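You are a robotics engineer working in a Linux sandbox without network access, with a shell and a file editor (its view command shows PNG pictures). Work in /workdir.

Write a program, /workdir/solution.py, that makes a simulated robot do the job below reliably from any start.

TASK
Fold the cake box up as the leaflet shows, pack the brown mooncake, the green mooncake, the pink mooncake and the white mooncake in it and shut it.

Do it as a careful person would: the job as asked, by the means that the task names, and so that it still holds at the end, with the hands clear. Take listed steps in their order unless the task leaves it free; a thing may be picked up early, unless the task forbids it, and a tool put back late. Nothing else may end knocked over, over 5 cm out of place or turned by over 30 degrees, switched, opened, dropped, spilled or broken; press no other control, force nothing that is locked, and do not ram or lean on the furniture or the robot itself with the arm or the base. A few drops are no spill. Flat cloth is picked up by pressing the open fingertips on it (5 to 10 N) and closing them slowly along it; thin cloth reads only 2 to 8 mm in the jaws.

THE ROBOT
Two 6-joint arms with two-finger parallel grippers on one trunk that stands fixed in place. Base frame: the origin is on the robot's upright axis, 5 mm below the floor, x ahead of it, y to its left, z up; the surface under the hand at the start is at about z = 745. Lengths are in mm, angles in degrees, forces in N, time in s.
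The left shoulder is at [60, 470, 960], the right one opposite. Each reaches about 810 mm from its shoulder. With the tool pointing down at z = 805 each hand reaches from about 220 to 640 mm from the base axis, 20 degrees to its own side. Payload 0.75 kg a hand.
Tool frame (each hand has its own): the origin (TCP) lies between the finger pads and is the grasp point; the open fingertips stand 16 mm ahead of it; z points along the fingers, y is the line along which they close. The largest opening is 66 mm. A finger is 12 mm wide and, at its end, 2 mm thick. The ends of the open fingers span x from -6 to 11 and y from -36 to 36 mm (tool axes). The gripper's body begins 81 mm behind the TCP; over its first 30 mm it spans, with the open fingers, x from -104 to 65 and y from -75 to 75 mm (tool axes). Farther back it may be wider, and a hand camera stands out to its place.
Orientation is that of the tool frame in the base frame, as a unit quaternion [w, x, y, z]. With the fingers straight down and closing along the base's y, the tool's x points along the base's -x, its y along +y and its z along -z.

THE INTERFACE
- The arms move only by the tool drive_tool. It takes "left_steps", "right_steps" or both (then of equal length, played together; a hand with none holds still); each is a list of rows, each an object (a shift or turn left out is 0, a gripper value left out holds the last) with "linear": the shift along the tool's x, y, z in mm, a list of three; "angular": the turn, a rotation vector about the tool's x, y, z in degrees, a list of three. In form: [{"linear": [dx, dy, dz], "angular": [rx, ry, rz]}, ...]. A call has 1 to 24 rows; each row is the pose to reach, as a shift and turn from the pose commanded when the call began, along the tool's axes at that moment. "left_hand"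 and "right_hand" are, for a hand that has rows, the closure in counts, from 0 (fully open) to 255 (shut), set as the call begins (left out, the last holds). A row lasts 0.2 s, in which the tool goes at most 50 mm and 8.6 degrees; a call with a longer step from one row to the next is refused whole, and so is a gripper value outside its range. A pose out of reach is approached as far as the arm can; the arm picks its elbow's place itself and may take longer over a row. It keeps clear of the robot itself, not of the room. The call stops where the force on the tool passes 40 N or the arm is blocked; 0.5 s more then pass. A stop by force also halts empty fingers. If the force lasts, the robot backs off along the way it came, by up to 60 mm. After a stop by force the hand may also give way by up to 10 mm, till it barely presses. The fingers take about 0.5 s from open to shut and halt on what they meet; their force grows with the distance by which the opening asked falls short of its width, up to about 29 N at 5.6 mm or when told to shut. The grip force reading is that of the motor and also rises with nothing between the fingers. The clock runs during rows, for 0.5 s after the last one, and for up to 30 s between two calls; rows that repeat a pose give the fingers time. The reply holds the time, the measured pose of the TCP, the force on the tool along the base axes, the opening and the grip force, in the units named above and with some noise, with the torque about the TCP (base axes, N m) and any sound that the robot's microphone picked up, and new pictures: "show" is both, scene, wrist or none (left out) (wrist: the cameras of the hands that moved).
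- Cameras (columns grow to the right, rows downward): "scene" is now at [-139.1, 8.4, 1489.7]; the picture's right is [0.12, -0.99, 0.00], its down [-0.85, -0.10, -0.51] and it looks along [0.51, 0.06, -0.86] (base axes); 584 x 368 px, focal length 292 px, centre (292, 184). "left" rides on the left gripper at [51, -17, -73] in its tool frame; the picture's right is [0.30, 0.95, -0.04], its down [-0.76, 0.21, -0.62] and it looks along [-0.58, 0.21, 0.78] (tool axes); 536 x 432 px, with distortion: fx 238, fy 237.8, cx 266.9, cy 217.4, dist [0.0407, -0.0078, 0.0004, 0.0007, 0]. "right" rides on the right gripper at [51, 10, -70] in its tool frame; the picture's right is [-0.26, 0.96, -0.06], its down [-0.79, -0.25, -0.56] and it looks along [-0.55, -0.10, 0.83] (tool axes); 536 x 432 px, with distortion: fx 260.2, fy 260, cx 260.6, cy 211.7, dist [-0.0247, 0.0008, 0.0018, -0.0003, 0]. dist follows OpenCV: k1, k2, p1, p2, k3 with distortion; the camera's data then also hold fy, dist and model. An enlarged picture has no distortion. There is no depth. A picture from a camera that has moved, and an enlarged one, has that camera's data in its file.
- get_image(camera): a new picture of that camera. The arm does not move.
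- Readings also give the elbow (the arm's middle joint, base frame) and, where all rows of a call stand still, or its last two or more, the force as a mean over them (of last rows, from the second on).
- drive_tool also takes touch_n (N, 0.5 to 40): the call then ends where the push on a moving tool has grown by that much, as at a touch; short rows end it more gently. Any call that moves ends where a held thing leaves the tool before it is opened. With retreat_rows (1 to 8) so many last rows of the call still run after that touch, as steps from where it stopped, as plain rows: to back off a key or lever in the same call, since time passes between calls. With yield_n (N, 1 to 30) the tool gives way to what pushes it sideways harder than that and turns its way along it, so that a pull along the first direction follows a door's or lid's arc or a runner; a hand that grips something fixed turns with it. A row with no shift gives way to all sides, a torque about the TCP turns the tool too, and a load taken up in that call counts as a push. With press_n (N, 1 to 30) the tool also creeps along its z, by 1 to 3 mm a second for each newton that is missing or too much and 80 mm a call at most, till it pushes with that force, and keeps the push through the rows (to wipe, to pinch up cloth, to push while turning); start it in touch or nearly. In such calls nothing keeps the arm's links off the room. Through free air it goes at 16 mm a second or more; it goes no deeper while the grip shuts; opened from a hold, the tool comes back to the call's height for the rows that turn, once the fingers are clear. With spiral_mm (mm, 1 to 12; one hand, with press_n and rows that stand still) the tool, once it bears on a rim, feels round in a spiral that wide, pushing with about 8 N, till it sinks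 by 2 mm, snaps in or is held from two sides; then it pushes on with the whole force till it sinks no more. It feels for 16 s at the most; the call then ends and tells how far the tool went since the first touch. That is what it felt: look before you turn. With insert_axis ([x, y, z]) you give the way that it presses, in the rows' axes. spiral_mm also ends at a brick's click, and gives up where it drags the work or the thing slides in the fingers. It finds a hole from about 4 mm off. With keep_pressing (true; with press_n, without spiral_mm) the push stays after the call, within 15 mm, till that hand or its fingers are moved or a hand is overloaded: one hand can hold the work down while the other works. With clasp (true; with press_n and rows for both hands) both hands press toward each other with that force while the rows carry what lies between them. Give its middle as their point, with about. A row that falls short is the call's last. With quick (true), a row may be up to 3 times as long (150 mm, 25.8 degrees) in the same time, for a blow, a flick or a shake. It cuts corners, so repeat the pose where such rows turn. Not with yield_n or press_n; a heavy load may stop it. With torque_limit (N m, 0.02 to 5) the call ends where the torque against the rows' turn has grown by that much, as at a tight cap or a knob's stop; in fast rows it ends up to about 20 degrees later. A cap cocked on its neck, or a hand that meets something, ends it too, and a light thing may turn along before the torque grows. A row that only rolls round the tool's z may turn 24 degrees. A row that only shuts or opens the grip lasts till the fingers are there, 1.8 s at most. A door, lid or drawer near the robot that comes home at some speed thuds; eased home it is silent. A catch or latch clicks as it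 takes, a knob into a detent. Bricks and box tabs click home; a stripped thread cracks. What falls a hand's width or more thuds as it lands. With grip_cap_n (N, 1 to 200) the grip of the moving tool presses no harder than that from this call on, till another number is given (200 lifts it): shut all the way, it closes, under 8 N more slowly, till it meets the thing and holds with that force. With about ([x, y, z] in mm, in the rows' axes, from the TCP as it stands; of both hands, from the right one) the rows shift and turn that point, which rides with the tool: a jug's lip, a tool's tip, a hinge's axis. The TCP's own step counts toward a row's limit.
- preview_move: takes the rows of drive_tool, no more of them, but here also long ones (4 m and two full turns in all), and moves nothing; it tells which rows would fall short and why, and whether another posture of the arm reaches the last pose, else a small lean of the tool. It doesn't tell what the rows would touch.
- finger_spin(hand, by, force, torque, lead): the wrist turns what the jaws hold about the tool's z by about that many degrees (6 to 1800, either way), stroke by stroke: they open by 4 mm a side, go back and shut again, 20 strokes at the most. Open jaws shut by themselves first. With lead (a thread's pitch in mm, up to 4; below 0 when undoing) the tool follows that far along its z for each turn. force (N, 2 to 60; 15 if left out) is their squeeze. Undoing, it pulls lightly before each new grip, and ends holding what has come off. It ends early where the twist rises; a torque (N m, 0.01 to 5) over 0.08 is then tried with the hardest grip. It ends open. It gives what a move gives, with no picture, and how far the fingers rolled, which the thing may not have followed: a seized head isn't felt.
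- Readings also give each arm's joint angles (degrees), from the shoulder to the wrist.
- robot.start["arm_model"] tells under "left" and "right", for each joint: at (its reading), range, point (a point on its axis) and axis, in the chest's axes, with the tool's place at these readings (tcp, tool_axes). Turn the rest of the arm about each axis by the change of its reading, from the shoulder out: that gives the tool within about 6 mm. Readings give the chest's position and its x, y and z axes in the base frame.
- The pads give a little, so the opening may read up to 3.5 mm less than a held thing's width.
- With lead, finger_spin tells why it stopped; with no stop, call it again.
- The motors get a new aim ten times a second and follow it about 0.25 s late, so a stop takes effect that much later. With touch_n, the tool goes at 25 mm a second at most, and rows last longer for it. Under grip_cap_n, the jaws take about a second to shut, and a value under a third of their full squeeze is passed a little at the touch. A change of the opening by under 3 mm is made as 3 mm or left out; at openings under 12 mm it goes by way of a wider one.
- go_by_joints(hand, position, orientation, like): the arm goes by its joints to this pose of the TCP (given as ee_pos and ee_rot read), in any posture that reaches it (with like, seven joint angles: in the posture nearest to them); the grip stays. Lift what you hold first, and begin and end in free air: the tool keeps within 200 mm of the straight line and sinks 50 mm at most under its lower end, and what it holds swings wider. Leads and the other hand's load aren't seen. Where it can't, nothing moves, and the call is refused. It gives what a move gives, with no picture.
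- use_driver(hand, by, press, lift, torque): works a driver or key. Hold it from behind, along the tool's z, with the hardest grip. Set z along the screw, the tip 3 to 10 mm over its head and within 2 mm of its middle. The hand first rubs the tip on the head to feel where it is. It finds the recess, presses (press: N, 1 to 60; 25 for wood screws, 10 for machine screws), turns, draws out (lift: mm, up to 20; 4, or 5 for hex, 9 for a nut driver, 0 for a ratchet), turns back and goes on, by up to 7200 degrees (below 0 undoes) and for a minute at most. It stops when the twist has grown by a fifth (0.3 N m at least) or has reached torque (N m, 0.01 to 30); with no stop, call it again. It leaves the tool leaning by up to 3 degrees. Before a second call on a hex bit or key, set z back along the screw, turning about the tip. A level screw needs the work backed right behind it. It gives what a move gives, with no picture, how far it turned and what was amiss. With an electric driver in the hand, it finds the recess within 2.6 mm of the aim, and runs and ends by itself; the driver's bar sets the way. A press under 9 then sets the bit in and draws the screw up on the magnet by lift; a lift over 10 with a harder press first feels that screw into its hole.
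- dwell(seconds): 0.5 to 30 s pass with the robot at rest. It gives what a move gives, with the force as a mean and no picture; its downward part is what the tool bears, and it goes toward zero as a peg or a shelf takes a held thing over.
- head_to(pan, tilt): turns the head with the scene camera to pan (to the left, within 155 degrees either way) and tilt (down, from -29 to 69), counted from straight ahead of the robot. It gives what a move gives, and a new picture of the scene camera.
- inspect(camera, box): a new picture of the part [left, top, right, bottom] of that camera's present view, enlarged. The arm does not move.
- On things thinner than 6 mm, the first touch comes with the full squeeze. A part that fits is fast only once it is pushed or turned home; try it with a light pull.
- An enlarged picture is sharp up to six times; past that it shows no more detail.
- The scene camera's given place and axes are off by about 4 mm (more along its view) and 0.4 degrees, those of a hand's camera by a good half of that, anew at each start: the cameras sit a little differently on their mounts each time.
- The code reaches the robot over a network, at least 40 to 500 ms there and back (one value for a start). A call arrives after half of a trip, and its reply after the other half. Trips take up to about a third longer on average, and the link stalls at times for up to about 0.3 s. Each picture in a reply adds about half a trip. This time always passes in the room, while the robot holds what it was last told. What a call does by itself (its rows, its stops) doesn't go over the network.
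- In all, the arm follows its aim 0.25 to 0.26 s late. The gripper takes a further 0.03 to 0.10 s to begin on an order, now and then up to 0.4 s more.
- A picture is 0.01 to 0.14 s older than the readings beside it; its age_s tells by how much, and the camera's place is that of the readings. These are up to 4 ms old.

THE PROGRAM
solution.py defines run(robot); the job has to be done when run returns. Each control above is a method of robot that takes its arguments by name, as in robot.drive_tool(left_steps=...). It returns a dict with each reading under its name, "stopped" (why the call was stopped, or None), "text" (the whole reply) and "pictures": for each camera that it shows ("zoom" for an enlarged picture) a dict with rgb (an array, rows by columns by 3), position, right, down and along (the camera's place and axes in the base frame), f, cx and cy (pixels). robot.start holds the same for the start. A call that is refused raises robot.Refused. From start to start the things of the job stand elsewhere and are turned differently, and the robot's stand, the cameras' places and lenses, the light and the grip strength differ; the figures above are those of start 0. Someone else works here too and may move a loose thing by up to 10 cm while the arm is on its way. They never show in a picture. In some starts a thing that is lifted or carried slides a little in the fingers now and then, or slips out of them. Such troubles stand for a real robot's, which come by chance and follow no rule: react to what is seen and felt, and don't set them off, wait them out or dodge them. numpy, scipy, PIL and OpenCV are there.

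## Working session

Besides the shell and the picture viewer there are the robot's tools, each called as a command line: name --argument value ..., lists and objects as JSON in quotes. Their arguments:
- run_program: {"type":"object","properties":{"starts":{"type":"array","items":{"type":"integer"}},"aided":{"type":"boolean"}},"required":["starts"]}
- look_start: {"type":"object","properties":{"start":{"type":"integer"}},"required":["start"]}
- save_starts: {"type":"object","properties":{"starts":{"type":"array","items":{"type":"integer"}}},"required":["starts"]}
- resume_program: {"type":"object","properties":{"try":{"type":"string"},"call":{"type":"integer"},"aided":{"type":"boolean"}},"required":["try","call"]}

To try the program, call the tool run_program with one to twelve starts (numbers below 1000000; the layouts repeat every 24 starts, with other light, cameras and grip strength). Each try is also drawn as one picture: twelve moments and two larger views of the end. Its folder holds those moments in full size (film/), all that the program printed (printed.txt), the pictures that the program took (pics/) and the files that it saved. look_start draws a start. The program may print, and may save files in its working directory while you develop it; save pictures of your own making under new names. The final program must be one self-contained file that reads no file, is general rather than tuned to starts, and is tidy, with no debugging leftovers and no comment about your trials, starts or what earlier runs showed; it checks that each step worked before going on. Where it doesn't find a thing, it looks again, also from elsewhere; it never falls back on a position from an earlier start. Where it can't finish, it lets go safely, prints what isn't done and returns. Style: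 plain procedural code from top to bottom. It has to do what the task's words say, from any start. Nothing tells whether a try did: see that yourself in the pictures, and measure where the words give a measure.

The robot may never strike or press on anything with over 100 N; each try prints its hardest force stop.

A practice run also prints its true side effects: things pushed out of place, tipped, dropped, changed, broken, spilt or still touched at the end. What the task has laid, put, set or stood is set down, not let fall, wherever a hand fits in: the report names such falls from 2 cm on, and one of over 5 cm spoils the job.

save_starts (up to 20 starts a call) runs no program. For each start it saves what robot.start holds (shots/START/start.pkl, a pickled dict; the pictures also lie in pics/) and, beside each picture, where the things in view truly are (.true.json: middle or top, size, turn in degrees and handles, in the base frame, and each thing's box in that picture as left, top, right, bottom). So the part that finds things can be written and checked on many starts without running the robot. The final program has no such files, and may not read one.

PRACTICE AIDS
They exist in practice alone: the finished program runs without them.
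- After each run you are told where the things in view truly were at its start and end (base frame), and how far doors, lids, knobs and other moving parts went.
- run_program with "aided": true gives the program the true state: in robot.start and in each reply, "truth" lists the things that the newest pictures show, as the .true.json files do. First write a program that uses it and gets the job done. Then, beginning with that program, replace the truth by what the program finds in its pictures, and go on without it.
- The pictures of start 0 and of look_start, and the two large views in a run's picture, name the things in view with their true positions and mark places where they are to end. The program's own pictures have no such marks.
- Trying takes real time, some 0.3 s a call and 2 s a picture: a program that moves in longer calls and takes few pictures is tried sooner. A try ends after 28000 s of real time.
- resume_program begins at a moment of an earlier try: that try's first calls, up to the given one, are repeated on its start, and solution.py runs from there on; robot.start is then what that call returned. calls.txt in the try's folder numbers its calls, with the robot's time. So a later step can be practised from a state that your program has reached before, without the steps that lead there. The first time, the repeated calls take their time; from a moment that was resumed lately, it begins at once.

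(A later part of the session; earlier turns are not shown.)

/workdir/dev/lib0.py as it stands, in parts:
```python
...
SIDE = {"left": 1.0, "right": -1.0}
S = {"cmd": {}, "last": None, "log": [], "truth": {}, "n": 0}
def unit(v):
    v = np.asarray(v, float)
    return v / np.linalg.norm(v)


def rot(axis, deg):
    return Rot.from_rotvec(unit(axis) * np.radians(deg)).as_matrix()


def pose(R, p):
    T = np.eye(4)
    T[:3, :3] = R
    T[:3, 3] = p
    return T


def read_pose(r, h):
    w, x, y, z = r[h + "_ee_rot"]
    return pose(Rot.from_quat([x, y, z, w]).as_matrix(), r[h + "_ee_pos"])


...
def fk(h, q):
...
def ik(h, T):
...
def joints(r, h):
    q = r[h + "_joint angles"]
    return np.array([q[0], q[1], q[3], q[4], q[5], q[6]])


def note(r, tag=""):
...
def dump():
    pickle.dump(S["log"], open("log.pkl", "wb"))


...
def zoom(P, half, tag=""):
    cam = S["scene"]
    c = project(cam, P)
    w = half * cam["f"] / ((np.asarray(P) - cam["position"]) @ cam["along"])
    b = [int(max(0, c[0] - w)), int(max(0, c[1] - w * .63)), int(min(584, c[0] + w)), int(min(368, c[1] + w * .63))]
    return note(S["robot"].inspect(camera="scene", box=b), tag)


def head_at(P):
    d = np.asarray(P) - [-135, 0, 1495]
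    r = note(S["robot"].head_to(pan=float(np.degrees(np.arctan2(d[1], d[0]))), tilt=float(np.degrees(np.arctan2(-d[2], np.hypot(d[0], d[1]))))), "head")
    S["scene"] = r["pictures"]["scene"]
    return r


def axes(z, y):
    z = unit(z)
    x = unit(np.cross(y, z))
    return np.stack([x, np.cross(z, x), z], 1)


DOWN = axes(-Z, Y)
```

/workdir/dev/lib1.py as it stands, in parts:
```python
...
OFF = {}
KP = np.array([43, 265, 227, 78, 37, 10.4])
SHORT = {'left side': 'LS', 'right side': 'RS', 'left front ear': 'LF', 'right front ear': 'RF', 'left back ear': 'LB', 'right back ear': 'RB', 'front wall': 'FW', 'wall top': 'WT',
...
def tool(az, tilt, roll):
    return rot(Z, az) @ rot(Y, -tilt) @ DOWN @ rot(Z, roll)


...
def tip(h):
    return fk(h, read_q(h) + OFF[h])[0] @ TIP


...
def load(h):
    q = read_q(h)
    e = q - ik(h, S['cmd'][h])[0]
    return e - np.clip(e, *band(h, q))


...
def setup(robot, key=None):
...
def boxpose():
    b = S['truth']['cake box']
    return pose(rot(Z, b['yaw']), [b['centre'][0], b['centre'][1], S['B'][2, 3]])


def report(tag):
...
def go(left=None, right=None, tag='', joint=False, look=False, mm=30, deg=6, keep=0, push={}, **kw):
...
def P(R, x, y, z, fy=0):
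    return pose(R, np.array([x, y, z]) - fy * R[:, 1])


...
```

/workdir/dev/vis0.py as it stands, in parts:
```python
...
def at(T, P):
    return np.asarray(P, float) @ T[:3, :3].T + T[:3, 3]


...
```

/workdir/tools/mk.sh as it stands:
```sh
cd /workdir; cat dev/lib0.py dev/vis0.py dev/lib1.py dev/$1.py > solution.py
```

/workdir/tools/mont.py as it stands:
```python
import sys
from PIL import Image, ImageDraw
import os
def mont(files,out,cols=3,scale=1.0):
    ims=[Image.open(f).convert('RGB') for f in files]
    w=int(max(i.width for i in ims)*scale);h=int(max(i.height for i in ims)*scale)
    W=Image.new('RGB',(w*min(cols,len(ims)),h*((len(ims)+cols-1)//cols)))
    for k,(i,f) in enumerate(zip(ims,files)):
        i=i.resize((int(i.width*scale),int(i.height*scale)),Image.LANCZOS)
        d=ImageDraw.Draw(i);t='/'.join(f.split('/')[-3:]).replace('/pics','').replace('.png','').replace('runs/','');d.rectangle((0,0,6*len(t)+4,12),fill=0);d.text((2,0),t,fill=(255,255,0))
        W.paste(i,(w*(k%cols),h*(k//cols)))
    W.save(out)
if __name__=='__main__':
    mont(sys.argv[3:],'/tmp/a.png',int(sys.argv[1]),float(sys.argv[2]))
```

View /workdir/start0/pics/000_scene.png

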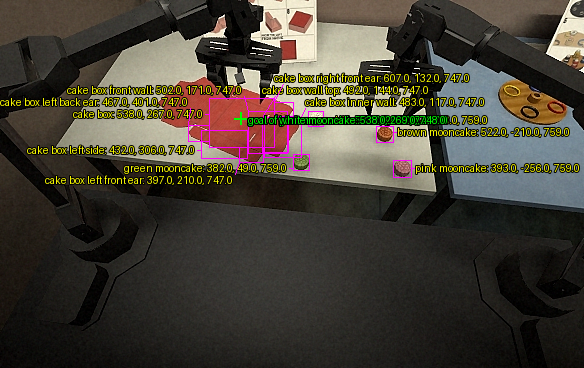

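```bash
cd /workdir && python3 tools/mont.py 3 1 runs/003_start2/pics/00[2-8]_zoom.png; cat runs/023_start13/printed.txt | tail -30
```

```text
 51 roll     LS104 | box 0,1,-2 y21 t0 | l -86.5,23.8,0.2 e -2.0,3.8,0.8 g3/13 F -0.7,1.5,10.9
 52 held15   LS106 | box 1,-0,-2 y21 t0 | l -85.8,22.6,0.2 e -1.2,2.6,0.8 g2/12 F -0.4,1.0,14.0
 55 back     LS61 | box 0,0,-2 y21 t0 | l -113.7,17.2,9.9 e 0.8,-2.8,4.9 g66/0 F -0.2,0.9,3.9
 62 roll     LS109 | box 0,1,-2 y21 t0 | l -85.1,20.7,0.3 e 0.4,0.7,0.5 g2/14 F 0.2,-0.7,12.9
 63 held30   LS109 | box 1,-0,-2 y21 t0 | l -85.2,20.4,0.3 e 0.3,0.4,0.5 g2/13 F 0.3,-1.0,15.5
 66 back     LS62 | box 0,0,-2 y21 t0 | l -115.7,18.5,6.1 e -1.2,-1.5,1.1 g66/0 F 0.0,-0.2,-0.1
 73 roll     LS108 | box -1,-1,-2 y21 t0 | l -87.8,22.7,0.1 e -3.0,2.7,0.6 g2/23 F -0.9,1.5,12.0
 75 held60   LS108 | box -0,-3,-2 y21 t0 | l -86.0,19.5,0.3 e -1.2,-0.5,0.8 g2/14 F -0.0,-0.8,12.3
 78 back     LS62 | box 0,-0,-2 y21 t0 | l -114.4,18.4,7.1 e 0.1,-1.6,2.1 g66/0 F -0.1,0.2,1.7
 84 roll     LS107 | box -2,-0,-2 y20 t0 | l -88.6,22.0,0.2 e -3.8,2.0,0.7 g2/13 F -0.8,0.6,10.4
 90 held180  LS108 | box -0,-3,-2 y21 t0 | l -86.6,18.9,0.3 e -1.9,-1.1,0.8 g2/14 F -0.1,-0.6,14.5
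 93 back     LS64 | box 0,-0,-2 y21 t0 | l -114.1,19.3,4.7 e 0.4,-0.7,-0.3 g66/0 F 0.0,0.1,1.0
STOPPED 99 roll left hand out of reach, approached as far as the arm can: row 7 (row 7: joint 2 at its end (1 is at the shoulder); short by 3.0 mm and 4.0 degrees)
Traceback (most recent call last):
  File "solution.py", line 490, in run
    pinch("left",'left side',(-86.5,20),(-1,0),51.5,[(45,10),(20,0),(20,5),(20,15),(20,30),(20,60),(20,180),(42,60)])
    ~~~~~^^^^^^^^^^^^^^^^^^^^^^^^^^^^^^^^^^^^^^^^^^^^^^^^^^^^^^^^^^^^^^^^^^^^^^^^^^^^^^^^^^^^^^^^^^^^^^^^^^^^^^^^^^^^
  File "solution.py", line 478, in pinch
    G([Q(u,-1,gap()) for u in np.linspace(0,nxt,7)],push=F,deg=8.3,tag='roll')
    ~^^^^^^^^^^^^^^^^^^^^^^^^^^^^^^^^^^^^^^^^^^^^^^^^^^^^^^^^^^^^^^^^^^^^^^^^^
  File "solution.py", line 451, in <lambda>
    G=lambda T,**kw:go(**{h:T},**kw)
                    ~~^^^^^^^^^^^^^^
  File "solution.py", line 410, in go
    raise RuntimeError('stopped')
RuntimeError: stopped
```

View /tmp/a.png

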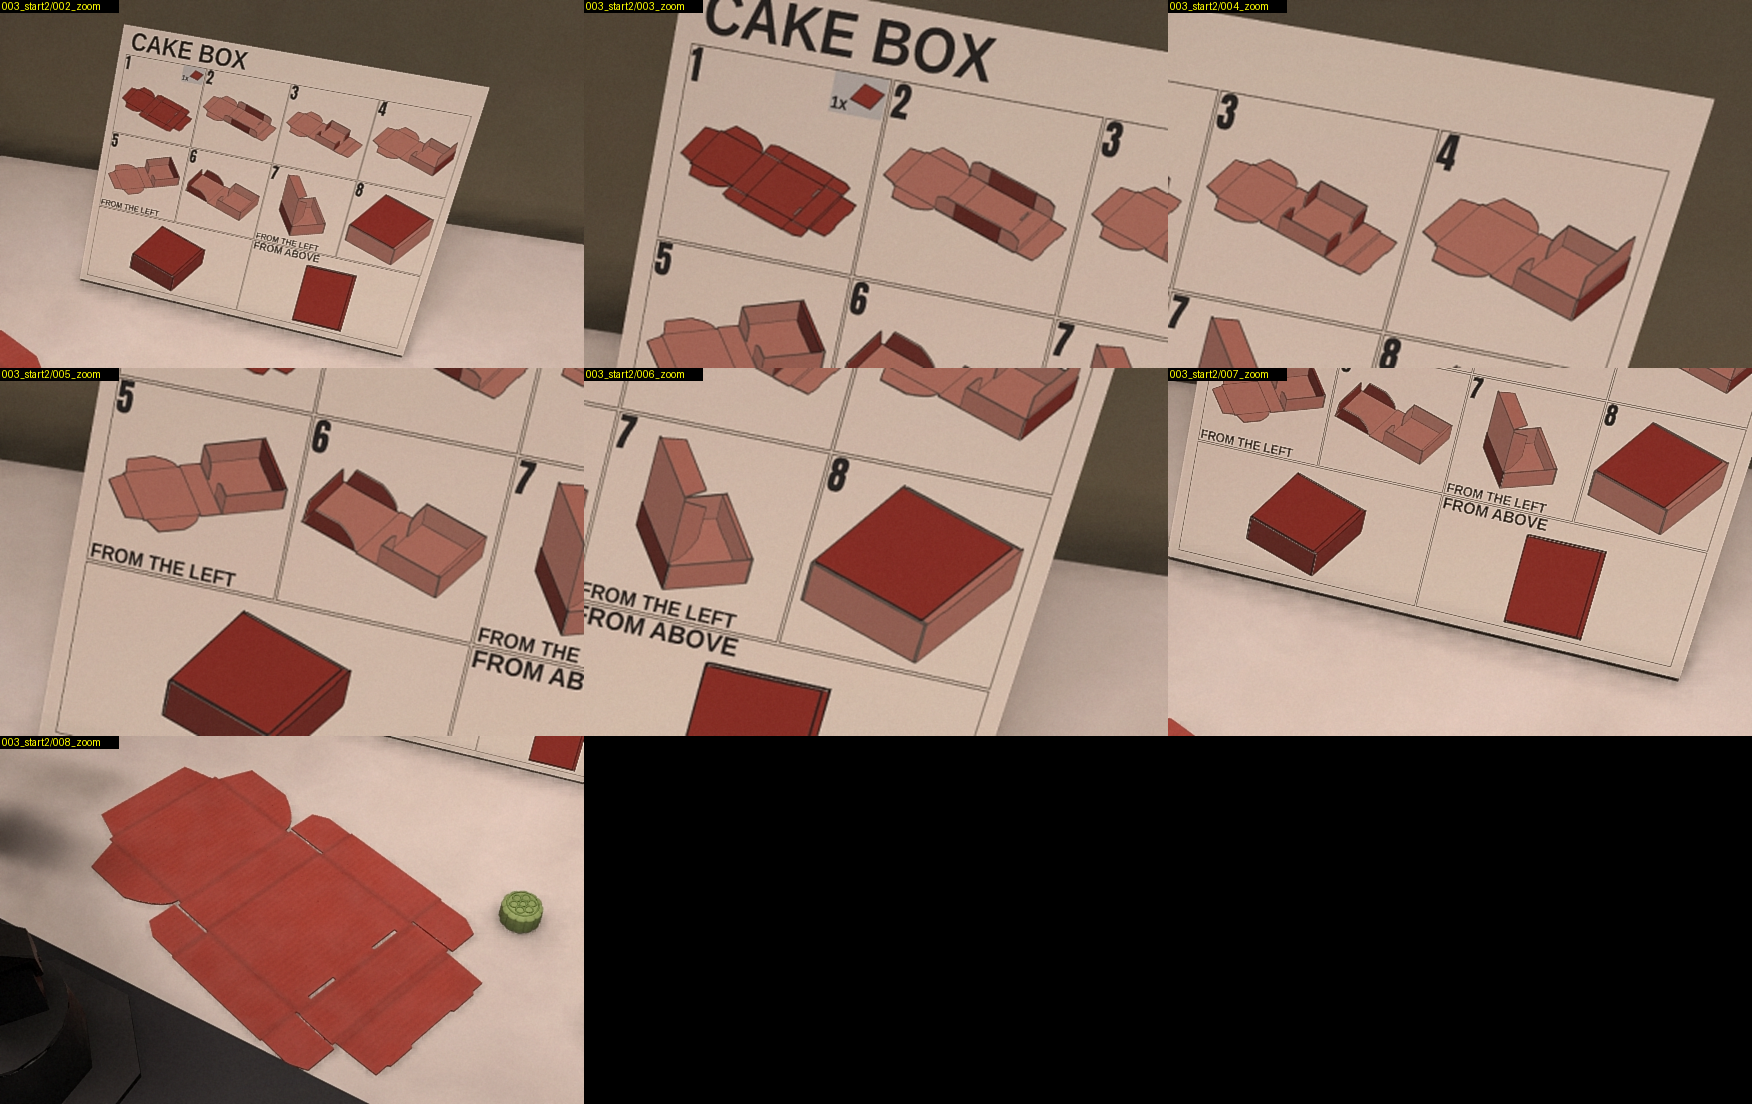

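```bash
cd /workdir && cat > dev/e10.py <<'EOF'

def run(robot):
    setup(robot)
    head_at([400,100,800])
    R=tool(0,0,-20)
    R=DOWN
    go(left=P(R,0,60,60),joint=True)
    go(left=P(R,0,60,6),mm=15)
    for f in (5,12,20):
        F={'left':[0,0,-f]}
        S['B']=boxpose()
        go(left=P(R,0,60,6),mm=15)
        go(left=P(R,0,60,-1),mm=2,push=F,tag='press',look=True)
        go(left=P(R,0,100,-1),mm=5,push=F,tag='dragy',look=True)
        go(left=P(R,-30,100,-1),mm=5,push=F,tag='dragx',look=True)
        go(left=P(rot(Z,-15)@R,-30,100,-1),deg=2,push=F,tag='turn',look=True)
        go(left=P(rot(Z,-15)@R,-30,100,20),tag='up',look=True)
    dump()
EOF
sh tools/mk.sh e10
python3 - <<'EOF'
import json,glob,numpy as np
for s in range(24):
    T={}
    for f in glob.glob(f'/workdir/shots/{s}/pics/*.true.json'):
        for t in json.load(open(f))['things']: T[t['name']]=t
    o=f"{s:2d} box {T['cake box']['centre'][:2]} {T['cake box']['yaw']:.0f} |"
    for k,t in T.items():
        if 'moon' in k:
            c=np.array(t['centre'][:2]);o+=f" {k[0]}({c[0]:.0f},{c[1]:.0f}) L{np.linalg.norm(c-[60,470]):.0f} R{np.linalg.norm(c-[60,-470]):.0f};"
    print(o,[k for k in T if 'moon' not in k and 'cake box' not in k])
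EOF
```

```text
 0 box [538.0, 267.0] -20 | b(522,-210) L822 R530; g(382,49) L530 R611; p(393,-256) L799 R396; w(564,18) L677 R702; []
 1 box [415.0, 168.0] -52 | b(429,-67) L652 R546; g(331,-234) L754 R359; p(303,-58) L581 R478; w(554,-1) L683 R681; []
 2 box [381.0, 364.0] -17 | b(579,55) L665 R738; g(510,165) L544 R778; p(605,-133) L813 R641; w(420,26) L572 R613; []
 3 box [385.0, 264.0] 44 | b(541,-91) L739 R612; g(366,-144) L686 R447; p(420,-7) L598 R586; w(510,-311) L901 R477; []
 4 box [496.0, 279.0] 14 | b(583,-253) L892 R566; g(481,5) L627 R635; p(360,-32) L585 R531; w(425,-121) L695 R505; []
 5 box [491.0, 219.0] 15 | b(327,-81) L612 R472; g(458,-128) L718 R525; p(326,-142) L667 R422; w(308,86) L457 R609; []
 6 box [398.0, 308.0] 46 | b(321,-23) L558 R518; g(479,-309) L885 R449; p(409,-289) L835 R393; w(467,-64) L671 R575; []
 7 box [493.0, 294.0] 28 | b(417,-125) L694 R496; g(530,-41) L694 R636; p(342,-7) L554 R542; w(416,55) L547 R634; []
 8 box [490.0, 354.0] 23 | b(445,134) L511 R716; g(389,42) L540 R609; p(512,0) L652 R652; w(312,213) L360 R728; []
 9 box [428.0, 171.0] 41 | b(642,-82) L802 R699; g(296,-74) L593 R461; p(396,-180) L732 R444; w(465,-273) L846 R450; []
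10 box [355.0, 234.0] 9 | b(397,-174) L727 R449; g(455,-38) L643 R585; p(501,11) L637 R653; w(336,18) L530 R561; []
11 box [486.0, 288.0] -32 | b(423,-79) L658 R534; g(290,-183) L692 R368; p(583,-70) L752 R658; w(529,21) L649 R679; []
12 box [416.0, 22.0] 14 | b(438,-201) L770 R464; g(343,-290) L811 R335; p(315,-201) L718 R371; w(564,-297) L918 R533; []
13 box [433.0, 76.0] 20 | b(263,-230) L729 R314; g(437,-328) L883 R403; p(557,-183) L821 R574; w(360,-149) L688 R439; []
14 box [425.0, 167.0] 21 | b(301,-47) L570 R487; g(405,-322) L864 R375; p(591,-75) L761 R662; w(378,-120) L670 R473; []
15 box [444.0, 25.0] 21 | b(698,-157) L895 R711; g(399,-168) L722 R454; p(290,-156) L667 R389; w(472,-299) L872 R446; []
16 box [520.0, 250.0] -6 | b(391,28) L552 R598; g(555,14) L673 R692; p(322,15) L525 R551; w(368,-155) L697 R441; []
17 box [368.0, 280.0] -22 | b(436,-58) L648 R558; g(523,-154) L777 R561; p(378,23) L549 R587; w(522,58) L619 R702; []
18 box [371.0, 134.0] -10 | b(537,-134) L770 R583; g(511,-265) L862 R495; p(395,-173) L725 R448; w(307,-223) L736 R349; []
19 box [444.0, 140.0] -22 | b(321,-91) L619 R460; g(432,-260) L819 R427; p(500,-95) L716 R578; w(281,-142) L651 R396; []
20 box [416.0, 367.0] 13 | b(439,-59) L651 R559; g(441,-172) L747 R484; p(417,59) L544 R638; w(554,-107) L760 R613; []
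21 box [377.0, 345.0] -3 | b(471,108) L548 R709; g(365,21) L543 R578; p(293,4) L521 R528; w(530,207) L539 R824; []
22 box [484.0, 246.0] 2 | b(537,-91) L736 R609; g(400,-31) L605 R555; p(460,22) L601 R634; w(417,-115) L685 R503; []
23 box [488.0, 359.0] 17 | b(404,-74) L644 R525; g(425,-173) L739 R471; p(386,68) L518 R629; w(509,15) L639 R661; []
```

run_program --starts '[13]' --aided true

```text
start 13: the program ran to its end; ended at 36 s after 38 calls; force stops 0; side effects: none; picture: runs/024_start13/film.png
truly, at the start (base frame, mm): cake box middle [433.0, 76.0, 742.0], turned 20.0 degrees; brown mooncake middle [263.0, -230.0, 755.0], turned 6.0 degrees; cake box inside top [433.0, 77.0, 744.0], turned 20.0 degrees; green mooncake middle [437.0, -328.0, 755.0], turned -60.0 degrees; pink mooncake middle [557.0, -183.0, 755.0], turned 54.0 degrees; white mooncake middle [360.0, -149.0, 755.0], turned 117.0 degrees; cake box left side middle [328.0, 37.0, 742.0], turned to -0.0 degrees (shut 90.0, open 0.0); cake box left back ear middle [293.0, 133.0, 742.0], turned to 0.0 degrees (shut 90.0, open 0.0); cake box left front ear middle [363.0, -59.0, 742.0], turned to -0.0 degrees (shut 90.0, open 0.0); cake box back wall middle [398.0, 172.0, 742.0], turned to -0.0 degrees (shut 90.0, open 0.0); cake box left lid wing middle [269.0, 231.0, 742.0], turned to 0.0 degrees (shut 90.0, open 0.0); cake box front wall middle [468.0, -21.0, 742.0], turned to -0.0 degrees (shut 90.0, open 0.0); cake box wall top middle [478.0, -48.0, 742.0], turned to -0.0 degrees (shut 90.0, open 0.0); cake box lid middle [365.0, 263.0, 742.0], turned to 0.0 degrees (shut 90.0, open 0.0); cake box inner wall middle [488.0, -74.0, 742.0], turned to -0.0 degrees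 (shut 90.0, open 0.0); cake box right side middle [539.0, 114.0, 742.0], turned to -0.0 degrees (shut 90.0, open 0.0)
truly, at the end (base frame, mm): cake box middle [346.0, 157.0, 742.0], turned 19.0 degrees; brown mooncake middle [263.0, -230.0, 755.0], turned 6.0 degrees; cake box inside top [345.0, 158.0, 744.0], turned 19.0 degrees; green mooncake middle [437.0, -328.0, 755.0], turned -60.0 degrees; pink mooncake middle [557.0, -183.0, 755.0], turned 54.0 degrees; white mooncake middle [360.0, -149.0, 755.0], turned 117.0 degrees; cake box back wall middle [312.0, 253.0, 742.0], turned to 0.0 degrees (shut 90.0, open 0.0); cake box left back ear middle [206.0, 215.0, 742.0], turned to 0.0 degrees (shut 90.0, open 0.0); cake box left side middle [240.0, 119.0, 742.0], turned to 0.0 degrees (shut 90.0, open 0.0); cake box right back ear middle [418.0, 290.0, 742.0], turned to 0.0 degrees (shut 90.0, open 0.0); cake box lid middle [280.0, 344.0, 742.0], turned to -0.0 degrees (shut 90.0, open 0.0); cake box right side middle [452.0, 194.0, 742.0], turned to 0.0 degrees (shut 90.0, open 0.0); cake box left lid wing middle [183.0, 314.0, 742.0], turned to 0.0 degrees (shut 90.0, open 0.0); cake box front wall middle [380.0, 60.0, 742.0], turned to -0.0 degrees (shut 90.0, open 0.0); cake box right lid wing middle [374.0, 381.0, 742.0], turned to 0.0 degrees (shut 90.0, open 0.0); cake box left front ear middle [275.0, 23.0, 742.0], turned to 0.0 degrees (shut 90.0, open 0.0)
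truly, parts that move: cake box left side turns from 90 (shut) to 0 (open) degrees: -0 at the start, -0 to -0 on the way, 0 at the end; cake box left back ear turns from 90 (shut) to 0 (open) degrees: 0 at the start, 0 to 0 on the way, 0 at the end; cake box left front ear turns from 90 (shut) to 0 (open) degrees: -0 at the start, -0 to -0 on the way, 0 at the end; cake box back wall turns from 90 (shut) to 0 (open) degrees: -0 at the start, -0 to 0.1 on the way, 0 at the end; cake box left lid wing turns from 90 (shut) to 0 (open) degrees: 0 at the start, 0 to 0 on the way, 0 at the end; cake box front wall turns from 90 (shut) to 0 (open) degrees: -0 at the start, -0 to -0 on the way, -0 at the end; cake box wall top turns from 90 (shut) to 0 (open) degrees: -0 at the start, -0 to -0 on the way, 0 at the end; cake box lid turns from 90 (shut) to 0 (open) degrees: 0 at the start, -0.1 to 0 on the way, -0 at the end
  8 press     | box 0,0,-2 y20 t0 | l -1.9,60.9,-0.5 e -1.9,0.9,0.5 g66/0 F -0.1,0.0,4.5
 10 dragy     | box -1,28,-2 y20 t0 | l -3.9,93.4,-0.3 e -3.9,-6.6,0.7 g65/0 F -1.1,-0.7,7.5
 12 dragx     | box -17,36,-2 y20 t0 | l -20.3,100.5,-0.2 e 9.7,0.5,0.8 g66/0 F 1.4,0.7,7.5
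 14 turn      | box -17,36,-2 y20 t0 | l -27.1,99.8,-0.4 e 2.9,-0.2,0.6 g66/0 F 0.5,0.2,6.9
 16 up        | box -18,36,-2 y20 t0 | l -31.0,100.5,20.2 e -1.0,0.5,0.2 g66/0 F 0.0,0.0,0.0
 19 press     | box 0,0,-2 y20 t0 | l 0.3,62.5,-0.2 e 0.3,2.5,0.8 g65/0 F -0.4,1.3,13.4
 21 dragy     | box -4,24,-2 y20 t0 | l -3.5,90.1,-0.2 e -3.5,-9.9,0.8 g65/0 F -1.5,-0.8,17.2
 23 dragx     | box -17,32,-2 y20 t0 | l -17.9,97.9,0.1 e 12.1,-2.1,1.1 g66/0 F 2.3,0.7,16.2
 25 turn      | box -17,32,-2 y20 t0 | l -26.6,97.9,-0.5 e 3.4,-2.1,0.5 g66/0 F 0.4,0.2,14.5
 27 up        | box -19,33,-2 y20 t0 | l -30.7,100.7,19.7 e -0.7,0.7,-0.3 g66/0 F 0.3,-0.6,-0.8
 30 press     | box 0,-0,-2 y20 t0 | l -0.5,61.1,-0.3 e -0.5,1.1,0.7 g65/0 F -0.4,0.8,21.4
 32 dragy     | box -3,24,-2 y20 t0 | l -3.8,88.7,-0.0 e -3.8,-11.3,1.0 g64/0 F -2.2,-1.2,25.3
 34 dragx     | box -16,34,-2 y20 t0 | l -17.4,97.7,0.1 e 12.6,-2.3,1.1 g65/0 F 2.8,0.8,23.8
 36 turn      | box -16,34,-2 y20 t0 | l -26.2,97.3,-0.3 e 3.8,-2.7,0.7 g66/0 F 0.6,0.3,24.2
 38 up        | box -18,36,-2 y19 t0 | l -32.5,101.1,19.9 e -2.5,1.1,-0.1 g66/0 F -0.3,0.7,0.9
```

```bash
cd /workdir && python3 - <<'EOF'
import pickle,numpy as np
exec(open('dev/lib0.py').read())
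L=pickle.load(open('runs/024_start13/log.pkl','rb'))
for l in L:
    r=l['r']
    if l['tag'] and 'left_force' in r:
        print(l['n'],l['tag'],r['t'],r['left_force'],r['left_wrist_torque'],r['left_ee_pos'],(joints(r,'left')-ik('left',l['cmd']['left'])[0]))
print(L[10]['r']['text'])
print(L[9]['r']['text'])
EOF
```

```text
1 sync 0.8 [-6.9, 13.9, -5.7] [-0.08, -0.06, 0.0] [283.8, 49.4, 1038.1] [ 0.   0.4  1.2 -0.  -0.1 -0. ]
2 sync 1.6 [-6.7, 13.7, -6.0] [-0.09, -0.05, 0.01] [284.2, 48.7, 1038.4] [ 0.   0.6  0.9 -0.   0.  -0. ]
3 head 3.0 [-6.8, 13.2, -5.5] [-0.11, -0.07, -0.01] [284.2, 48.7, 1038.4] [ 0.   0.6  0.9 -0.   0.  -0. ]
7 press 9.0 [-7.1, 6.6, 12.7] [-0.18, -0.08, -0.15] [412.6, 132.3, 760.7] [ 0.3 -0.3  0.1 -0.   0.2 -0.2]
9 dragy 11.2 [6.2, -10.1, 7.3] [0.28, 0.27, -0.07] [399.5, 162.4, 760.8] [ 1.2  0.1 -0.7  0.1 -0.   0.2]
11 dragx 13.1 [10.5, -4.1, 6.9] [0.36, 0.25, -0.22] [381.4, 163.5, 760.8] [-1.2  0.1 -0.7 -0.6  0.  -0.5]
13 turn 15.4 [0.7, 1.0, 10.4] [0.05, 0.0, 0.3] [375.6, 159.9, 760.7] [-0.7  0.  -0.5  0.   0.1  0.9]
15 up 16.3 [2.9, -2.9, -4.7] [-0.01, -0.06, 0.08] [371.6, 159.0, 781.2] [-0.2  1.8  0.1  0.   0.2 -0. ]
18 press 18.9 [-0.8, 3.0, 17.2] [-0.25, -0.06, -0.11] [385.0, 162.6, 760.8] [-0.5 -0.9 -0.5 -0.2  0.7  0.4]
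20 dragy 21.2 [6.4, -11.4, 13.2] [0.46, 0.3, 0.07] [372.0, 187.7, 760.8] [ 1.3 -0.3 -1.7  0.3  0.2  0.4]
22 dragx 23.1 [11.3, -3.8, 14.0] [0.54, 0.34, -0.23] [355.6, 190.3, 761.1] [-1.6 -0.5 -1.3 -0.2 -0.2 -1.2]
24 turn 25.4 [8.3, -6.5, 12.1] [0.37, 0.16, 0.13] [347.6, 186.5, 760.4] [-0.5 -0.5 -1.  -0.3 -0.   0.8]
26 up 26.2 [4.3, -2.9, -5.6] [-0.01, -0.06, 0.02] [342.7, 187.5, 780.6] [-0.3  1.6  0.4  0.1 -0.3  0. ]
29 press 28.9 [0.5, -0.9, 26.4] [-0.63, -0.2, -0.32] [355.7, 186.2, 760.6] [ 0.3 -1.5 -0.9 -0.1  0.5 -0.3]
31 dragy 31.1 [7.4, -13.9, 19.0] [0.53, 0.47, 0.16] [343.1, 211.5, 760.9] [ 1.6 -0.9 -1.9  0.1 -0.1  1. ]
33 dragx 33.0 [14.0, -4.2, 19.4] [0.67, 0.4, -0.28] [327.0, 215.3, 761.0] [-1.7 -1.  -1.7 -0.6 -0.3 -1.1]
35 turn 35.3 [7.6, -6.6, 22.5] [0.63, 0.23, 0.23] [319.2, 211.2, 760.5] [-0.6 -1.  -1.5 -0.1  0.2  0.6]
37 up 36.3 [1.4, -1.2, -5.6] [0.06, -0.04, 0.03] [311.9, 212.2, 780.6] [-0.   1.6  0.1 -0.   0.5  0.3]
4.20 times; it has an f, cx and cy of its own
t: 11.2
left_ee_pos: [399.5, 162.4, 760.8]
left_ee_rot: [-0.004, -0.179, 0.984, -0.015]
left_force: [6.2, -10.1, 7.3]
left_wrist_torque: [0.28, 0.27, -0.07]
left_finger_gap: 65.1
left_grip_force: 0.1
left_joint angles: [41.6, 37.8, 0.0, 94.1, 1.9, 47.1, 60.8]
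left_elbow: [233.1, 317.0, 1161.1]
right_ee_pos: [419.7, -307.8, 1035.1]
right_ee_rot: [-0.019, -0.002, 1.0, -0.009]
right_force: [-9.9, -3.7, -4.5]
right_wrist_torque: [0.08, -0.12, 0.02]
right_finger_gap: 65.9
right_grip_force: 0.0
right_joint angles: [24.3, 8.6, 0.0, 84.0, 0.0, 90.0, 24.0]
right_elbow: [154.0, -427.0, 1248.0]
left joints allow a turn about the tool's z of: [230.0, -110.0]
chest position: [-0.1, -0.1, 960.0]
chest axes: [[1.0, 0.0, 0.0001], [0.0, 1.0, 0.0001], [-0.0001, -0.0001, 1.0]]
head pan, tilt: [10.6, 51.9]
```

```bash
cd /workdir && python3 - <<'EOF'
import pickle,numpy as np,glob
exec(open('dev/lib0.py').read())
np.set_printoptions(precision=2)
A=[]
for f in ['runs/024_start13/log.pkl']+sorted(glob.glob('runs/02[0-3]*/log.pkl')):
  for l in pickle.load(open(f,'rb')):
    r=l['r']
    if 'left_force' in r and l['n']>2:
        h='left'
        T=read_pose(r,h);q=ik(h,T)[0];e=q-ik(h,l['cmd'][h])[0]
        T0=fk(h,q)[0]
        J=np.stack([np.r_[(fk(h,q+d*.01)[0][:3,3]-T0[:3,3])/1000,Rot.from_matrix(fk(h,q+d*.01)[0][:3,:3]@T0[:3,:3].T).as_rotvec()]/np.radians(.01) for d in np.eye(6)],1)
        tau=J.T@np.r_[r['left_force'],r['left_wrist_torque']]
        A.append((e,tau))
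        if '024' in f and l['tag']: print(l['tag'],e,tau)
E=np.array([a[0] for a in A]);Tq=np.array([a[1] for a in A])
for j in range(6): print(j,np.polyfit(np.radians(E[:,j]),Tq[:,j],1),np.corrcoef(E[:,j],Tq[:,j])[0,1])
EOF
```

```text
head [ 0.    0.55  0.93  0.01 -0.05  0.  ] [-0.08  1.33  3.85 -0.05  2.78 -0.01]
press [ 0.36 -0.34  0.16  0.07  0.15 -0.27] [ 0.22 -4.45  0.44  0.    1.74 -0.15]
dragy [ 1.13  0.1  -0.76  0.14 -0.01  0.22] [ 1.59 -5.22 -5.8   0.5  -1.89 -0.06]
dragx [-1.21  0.09 -0.76 -0.62  0.11 -0.56] [-1.68 -4.72 -5.35 -0.78 -1.69 -0.22]
turn [-0.63 -0.04 -0.45 -0.09  0.05  1.02] [-0.83 -4.53 -2.16  0.04  0.04  0.3 ]
up [-0.23  1.78  0.17  0.04  0.07  0.08] [-0.08  1.29 -0.62  0.03 -0.87  0.08]
press [-0.4  -0.94 -0.43 -0.27  0.58  0.55] [-0.62 -7.38 -2.94 -0.17  0.3  -0.11]
dragy [ 1.28 -0.29 -1.59  0.28  0.01  0.4 ] [ 1.68 -7.48 -7.4   0.61 -1.97  0.08]
dragx [-1.61 -0.44 -1.33 -0.21 -0.3  -1.22] [-1.81 -7.24 -6.84 -0.84 -1.65 -0.22]
turn [-0.55 -0.51 -1.01 -0.24 -0.08  0.78] [-0.61 -6.61 -6.51 -0.08 -1.77  0.13]
up [-0.29  1.56  0.42 -0.02 -0.36  0.19] [-0.42  1.27 -1.02 -0.14 -1.06  0.02]
press [ 0.35 -1.54 -0.86 -0.11  0.44 -0.26] [  0.44 -11.59  -6.3    0.09  -0.78  -0.33]
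dragy [ 1.63 -0.89 -1.96 -0.04 -0.06  1.13] [ 1.86 -9.52 -9.35  0.81 -2.32  0.17]
dragx [-1.62 -1.02 -1.64 -0.76 -0.32 -0.85] [-2.16 -9.01 -8.56 -1.05 -1.98 -0.28]
turn [-0.62 -1.01 -1.51 -0.18  0.14  0.82] [-0.49 -9.64 -7.88  0.02 -1.47  0.24]
up [ 0.01  1.53  0.16 -0.21  0.34  0.55] [-0.09  1.7   0.28 -0.05 -0.36  0.03]
0 [5.49 0.19] 0.24241427794100107
1 [78.93 -4.22] 0.5916413480856383
2 [ 5.78 -2.  ] 0.07177608004198364
3 [-0.42  0.1 ] -0.07877265122067043
4 [-0.31  0.37] -0.0075529500034068695
5 [0.17 0.02] 0.12455903872398842
```

```bash
cd /workdir && sed -i 's/KP = np.array(\[43, 265, 227/KP = np.array([65, 255, 240/' dev/lib1.py && cat > dev/lib2.py <<'EOF'

PIV = {'left side': (-86.5, 0), 'right side': (86.5, 0), 'front wall': (0, -76.6), 'back wall': (0, 76.6)}


def boxpose():
    T = S['truth']
    n = T['cake box']['n']
    a, b = [0j], [complex(*T['cake box']['centre'][:2])]
    piv = dict(PIV)
    if abs(T['back wall']['now']) < 3 and abs(T['lid']['now']) < 3:
        piv.update({'lid': (0, 127.5), 'lid flap': (0, 271)})
    for k, v in piv.items():
        if k in T and T[k]['n'] == n:
            a.append(complex(*v)); b.append(complex(*T[k]['pivot'][:2]))
    a, b = np.array(a), np.array(b)
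    g = np.angle(((b - b.mean()) * np.conj(a - a.mean())).sum() + 3000 * np.exp(1j * np.radians(T['cake box']['yaw'])))
    o = b.mean() - a.mean() * np.exp(1j * g)
    return pose(rot(Z, np.degrees(g)), [o.real, o.imag, S['B'][2, 3]])


def yaw(B):
    return np.degrees(np.arctan2(B[1, 0], B[0, 0]))


def ang(n):
    return S['truth'][n]['now']


def gap(h):
    return S['last'][h + '_finger_gap']


def here(h):
    return np.linalg.inv(S['B']) @ tip(h)


def see(tag='see'):
    zoom(at(S['B'], S.get('eye', [0, 60, 20])), S.get('wide', 280), 'see')
    report(tag)
    S['B'] = boxpose()


def wait(s, tag=''):
    note(S['robot'].dwell(seconds=s))
    if tag:
        report(tag)


def best_roll(h, R, p):
    return min([R, R @ rot(Z, 180)], key=lambda R: abs(ik(h, S['B'] @ pose(R, p))[0][5]))


def one(h):
    def G(T=None, g=None, push=None, **kw):
        if g is not None:
            kw[h[0] + 'gap'] = g
        if push is not None:
            kw['push'] = {h: np.array([0, 0, -push])}
        return go(**{h: T}, **kw)
    return G


def rise(h, z=90, **kw):
    T = here(h)
    if T[2, 3] < z - 5:
        T[2, 3] = z
        one(h)(T, **kw)


def park(h):
    rise(h, 120)
    s = SIDE[h]
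    one(h)(np.linalg.inv(S['B']) @ pose(DOWN, [330, 520 * s, 960]), joint=True, mm=45, deg=8)


def drag(x, y, spot=(0, 40), h='left'):
    G = one(h)
    for k in range(3):
        d = np.r_[at(np.linalg.inv(S['B']), [x, y, 0])[:2], 0]
        if np.linalg.norm(d) < 8:
            return
        p = np.r_[spot, 0.]
        R = best_roll(h, DOWN, p)
        rise(h, g=66)
        G(pose(R, p + 90 * Z), joint=True, g=66)
        G(pose(R, p + 5 * Z), mm=20)
        G(pose(R, p - Z), mm=3, push=6)
        G(pose(R, p - Z + d + 6 * unit(d)), mm=10, push=6)
        T = here(h)
        G(T, push=3)
        rise(h)
        see('dragged')


def flap(h, name, hinge, out, L, tmax, press=20):
    G = one(h)
    H = np.array([*hinge, 0.])
    out = np.array([*out, 0.])
    ax = np.cross(out, Z)
    R0 = best_roll(h, axes(-Z, out), H)

    def Q(rho, a, g, z):
        M = rot(ax, rho)
        return pose(M @ R0, H - a * out + Z * (z + 1.7 * np.sin(np.radians(max(rho, 0)))) + M @ out * g / 2)

    def arc(r0, r1, a, g, z=-1):
        return [Q(u, a, g, z) for u in np.linspace(r0, r1, int(abs(r1 - r0) / 7) + 2)[1:]]

    def land(rho, a, g):
        rise(h, g=g, grip_cap_n=200)
        G(Q(rho, a, g, 90), joint=True, g=g, grip_cap_n=200, mm=45, deg=8)
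        G(Q(rho, a, g, 5), mm=20)
        G(Q(rho, a, g, -1), mm=2, push=press)

    a = 11.5
    g0 = a + L + 3
    if ang(name) < 50:
        land(-2.2, a, g0)
        for stage in range(6):
            g = gap(h)
            while g > a + 3:
                g = max(g - 9, a - 1)
                G(Q(-2.2 if stage == 0 else 0, a, max(g, gap(h) - 6), -1), g=g, grip_cap_n=10, push=press)
                if gap(h) > g + 2.5:
                    break
            g = gap(h)
            report('pinch')
            top = 30 if g < a + 10 else 40
            G(arc(0, top, a, g), g=max(g - 12, 0), push=press, deg=8.3, hold=12, tag='roll')
            if gap(h) < a + 5:
                break
            g = gap(h)
            while g < g0:
                g = min(g + 12, g0)
                G(Q(top, a, g, -1), g=g, push=press, grip_cap_n=200)
            G(arc(top, 0, a, g0), push=press, deg=8.3, tag='back')
        g = gap(h)
        G(arc(top, 5, a, g), push=press, deg=8.3)
        G([Q(5, a, 20, 4)], g=20, grip_cap_n=200)
        G([Q(0, a, 50, 20), Q(0, a, 50, 90)], g=50)
        see()
    for th in tmax:
        a = min(42, 66 - L * np.cos(np.radians(ang(name))))
        land(0, a, 66)
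        g = 66
        while g > a + 8:
            g = max(g - 9, a + 8)
            G(Q(3, a, g, -1), g=g, push=press)
        G(arc(3, 33, a, g), push=press, deg=8.3, tag='rolled')
        n = np.array([np.sin(np.radians(th)), -np.cos(np.radians(th))])
        g1 = (1.5 + a * n[0] - 2.3 * n[1]) / np.sin(np.radians(th - 30))
        for g in np.linspace(g, g1 - 1.5, 5)[1:]:
            G(Q(33, a, g + 1.5, -1), g=g, push=press, tag='close')
        G(Q(30, a, gap(h), -1), push=press, hold=20, tag=f'th{th}', look=True)
        g = gap(h)
        for g in np.linspace(g, a + 16, 4)[1:]:
            G(Q(30, a, g, -1), g=g, push=press)
        G(arc(30, 0, a, g, 3) + [Q(0, a, g, 90)], deg=8.3)
        see()
EOF
cat > tools/mk.sh <<'EOF'
cd /workdir; cat dev/lib0.py dev/vis0.py dev/lib1.py dev/lib2.py dev/$1.py > solution.py
EOF
cat > dev/e11.py <<'EOF'

def run(robot):
    setup(robot)
    head_at([400,200,800])
    see()
    drag(400,160)
    flap('left','left side',(-86.5,0),(-1,0),51.5,[135,145,152])
    flap('left','right side',(86.5,0),(1,0),51.5,[148])
    dump()
EOF
sh tools/mk.sh e11
```

```text
(no output)
```

run_program --starts '[13]' --aided true

```text
start 13: the program crashed; ended at 32 s after 24 calls; force stops 1, the hardest at 42 N; side effects: the hand isn't clear of cake box; picture: runs/025_start13/film.png
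truly, at the start (base frame, mm): cake box middle [433.0, 76.0, 742.0], turned 20.0 degrees; brown mooncake middle [263.0, -230.0, 755.0], turned 6.0 degrees; cake box inside top [433.0, 77.0, 744.0], turned 20.0 degrees; green mooncake middle [437.0, -328.0, 755.0], turned -60.0 degrees; pink mooncake middle [557.0, -183.0, 755.0], turned 54.0 degrees; white mooncake middle [360.0, -149.0, 755.0], turned 117.0 degrees; cake box left side middle [328.0, 37.0, 742.0], turned to -0.0 degrees (shut 90.0, open 0.0); cake box left back ear middle [293.0, 133.0, 742.0], turned to 0.0 degrees (shut 90.0, open 0.0); cake box left front ear middle [363.0, -59.0, 742.0], turned to -0.0 degrees (shut 90.0, open 0.0); cake box back wall middle [398.0, 172.0, 742.0], turned to -0.0 degrees (shut 90.0, open 0.0); cake box left lid wing middle [269.0, 231.0, 742.0], turned to 0.0 degrees (shut 90.0, open 0.0); cake box front wall middle [468.0, -21.0, 742.0], turned to -0.0 degrees (shut 90.0, open 0.0); cake box wall top middle [478.0, -48.0, 742.0], turned to -0.0 degrees (shut 90.0, open 0.0); cake box lid middle [365.0, 263.0, 742.0], turned to 0.0 degrees (shut 90.0, open 0.0); cake box inner wall middle [488.0, -74.0, 742.0], turned to -0.0 degrees (shut 90.0, open 0.0); cake box right side middle [539.0, 114.0, 742.0], turned to -0.0 degrees (shut 90.0, open 0.0)
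truly, at the end (base frame, mm): cake box middle [400.0, 153.0, 742.0], turned 19.0 degrees; brown mooncake middle [263.0, -230.0, 755.0], turned 6.0 degrees; cake box inside top [399.0, 155.0, 744.0], turned 19.0 degrees; green mooncake middle [437.0, -328.0, 755.0], turned -60.0 degrees; pink mooncake middle [557.0, -183.0, 755.0], turned 54.0 degrees; white mooncake middle [360.0, -149.0, 755.0], turned 117.0 degrees; cake box left side middle [296.0, 117.0, 752.0], turned to 23.4 degrees (shut 90.0, open 0.0); cake box left back ear middle [263.0, 213.0, 752.0], turned to 0.0 degrees (shut 90.0, open 0.0); cake box left front ear middle [330.0, 20.0, 752.0], turned to 0.0 degrees (shut 90.0, open 0.0); cake box front wall middle [433.0, 57.0, 742.0], turned to 0.0 degrees (shut 90.0, open 0.0); cake box back wall middle [366.0, 250.0, 742.0], turned to 0.0 degrees (shut 90.0, open 0.0); cake box wall top middle [443.0, 29.0, 742.0], turned to 0.0 degrees (shut 90.0, open 0.0); cake box inner wall middle [452.0, 2.0, 742.0], turned to 0.0 degrees (shut 90.0, open 0.0); cake box right side middle [506.0, 190.0, 742.0], turned to 0.0 degrees (shut 90.0, open 0.0); cake box left lid wing middle [238.0, 311.0, 742.0], turned to 0.0 degrees (shut 90.0, open 0.0); cake box lid middle [335.0, 341.0, 742.0], turned to -0.0 degrees (shut 90.0, open 0.0)
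truly, parts that move: cake box left side turns from 90 (shut) to 0 (open) degrees: -0 at the start, -0 to 49.8 on the way, 23.4 at the end; cake box left back ear turns from 90 (shut) to 0 (open) degrees: 0 at the start, 0 to 0 on the way, 0 at the end; cake box left front ear turns from 90 (shut) to 0 (open) degrees: -0 at the start, -0 to -0 on the way, 0 at the end; cake box back wall turns from 90 (shut) to 0 (open) degrees: -0 at the start, -0 to -0 on the way, 0 at the end; cake box left lid wing turns from 90 (shut) to 0 (open) degrees: 0 at the start, 0 to 0 on the way, 0 at the end; cake box front wall turns from 90 (shut) to 0 (open) degrees: -0 at the start, -0 to -0 on the way, 0 at the end; cake box wall top turns from 90 (shut) to 0 (open) degrees: -0 at the start, -0 to -0 on the way, 0 at the end; cake box lid turns from 90 (shut) to 0 (open) degrees: 0 at the start, 0 to 0 on the way, -0 at the end
  4 see       | box -0,1,-2 y20 t0
 11 dragged   | box -5,76,-2 y19 t0 | l -5.6,126.9,92.2 e 0.1,0.4,2.2 g66/0 F -0.0,-0.0,-1.2
 18 dragged   | box 0,9,-2 y19 t0 | l -0.3,52.0,89.3 e 2.3,-1.2,-0.7 g66/0 F 0.3,-0.5,-2.0
 22 pinch     | box 0,0,-2 y19 t0 | l -106.5,2.4,-1.8 e -1.6,2.4,0.4 g63/8 F -0.6,0.3,19.1
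 23 roll     LS50 | box -0,-1,-2 y19 t0 | l -97.8,2.5,17.8 e 1.3,2.5,-2.4 g57/9 F -0.0,-0.3,11.3
STOPPED 24  stopped in row 1 (left hand): the force on the tool passed its limit at 42 N (the readings are from after the stop)
Traceback (most recent call last):
  File "solution.py", line 596, in run
    flap('left','left side',(-86.5,0),(-1,0),51.5,[135,145,152])
    ~~~~^^^^^^^^^^^^^^^^^^^^^^^^^^^^^^^^^^^^^^^^^^^^^^^^^^^^^^^^
  File "solution.py", line 565, in flap
    G(Q(top, a, g, -1), g=g, push=press, grip_cap_n=200)
    ~^^^^^^^^^^^^^^^^^^^^^^^^^^^^^^^^^^^^^^^^^^^^^^^^^^^
  File "solution.py", line 489, in G
    return go(**{h: T}, **kw)
  File "solution.py", line 410, in go
    raise RuntimeError('stopped')
RuntimeError: stopped
```

```bash
cd /workdir && cat $(ls -d runs/* | tail -1)/printed.txt | cut -c1-150
```

```text
  4 see       | box -0,1,-2 y20 t0
 11 dragged   | box -5,76,-2 y19 t0 | l -5.6,126.9,92.2 e 0.1,0.4,2.2 g66/0 F -0.0,-0.0,-1.2
 18 dragged   | box 0,9,-2 y19 t0 | l -0.3,52.0,89.3 e 2.3,-1.2,-0.7 g66/0 F 0.3,-0.5,-2.0
 22 pinch     | box 0,0,-2 y19 t0 | l -106.5,2.4,-1.8 e -1.6,2.4,0.4 g63/8 F -0.6,0.3,19.1
 23 roll     LS50 | box -0,-1,-2 y19 t0 | l -97.8,2.5,17.8 e 1.3,2.5,-2.4 g57/9 F -0.0,-0.3,11.3
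STOPPED 24  stopped in row 1 (left hand): the force on the tool passed its limit at 42 N (the readings are from after the stop)
Traceback (most recent call last):
  File "solution.py", line 596, in run
    flap('left','left side',(-86.5,0),(-1,0),51.5,[135,145,152])
    ~~~~^^^^^^^^^^^^^^^^^^^^^^^^^^^^^^^^^^^^^^^^^^^^^^^^^^^^^^^^
  File "solution.py", line 565, in flap
    G(Q(top, a, g, -1), g=g, push=press, grip_cap_n=200)
    ~^^^^^^^^^^^^^^^^^^^^^^^^^^^^^^^^^^^^^^^^^^^^^^^^^^^
  File "solution.py", line 489, in G
    return go(**{h: T}, **kw)
  File "solution.py", line 410, in go
    raise RuntimeError('stopped')
RuntimeError: stopped
```

```bash
cd /workdir && python3 - <<'EOF'
s=open('dev/lib2.py').read()
s=s.replace("""            while g < g0:
                g = min(g + 12, g0)
                G(Q(top, a, g, -1), g=g, push=press, grip_cap_n=200)
            G(arc(top, 0, a, g0), push=press, deg=8.3, tag='back')
""","""            while g < g0:
                g = min(g + 5, g0)
                G(Q(top, a, min(g + 3, g0), -1), g=g, push=4)
            G(arc(top, 0, a, g0), push=4, deg=8.3, tag='back')
            G(Q(0, a, g0, -1), push=press)
""").replace("""            G(Q(30, a, g, -1), g=g, push=press)
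        G(arc(30""","""            G(Q(30, a, g + 3, -1), g=g, push=4)
        G(arc(30""").replace("np.linspace(g, a + 16, 4)","np.linspace(g, a + 12, 6)").replace("press=20","press=17")
open('dev/lib2.py','w').write(s)
EOF
sh tools/mk.sh e11
```

```text
(no output)
```

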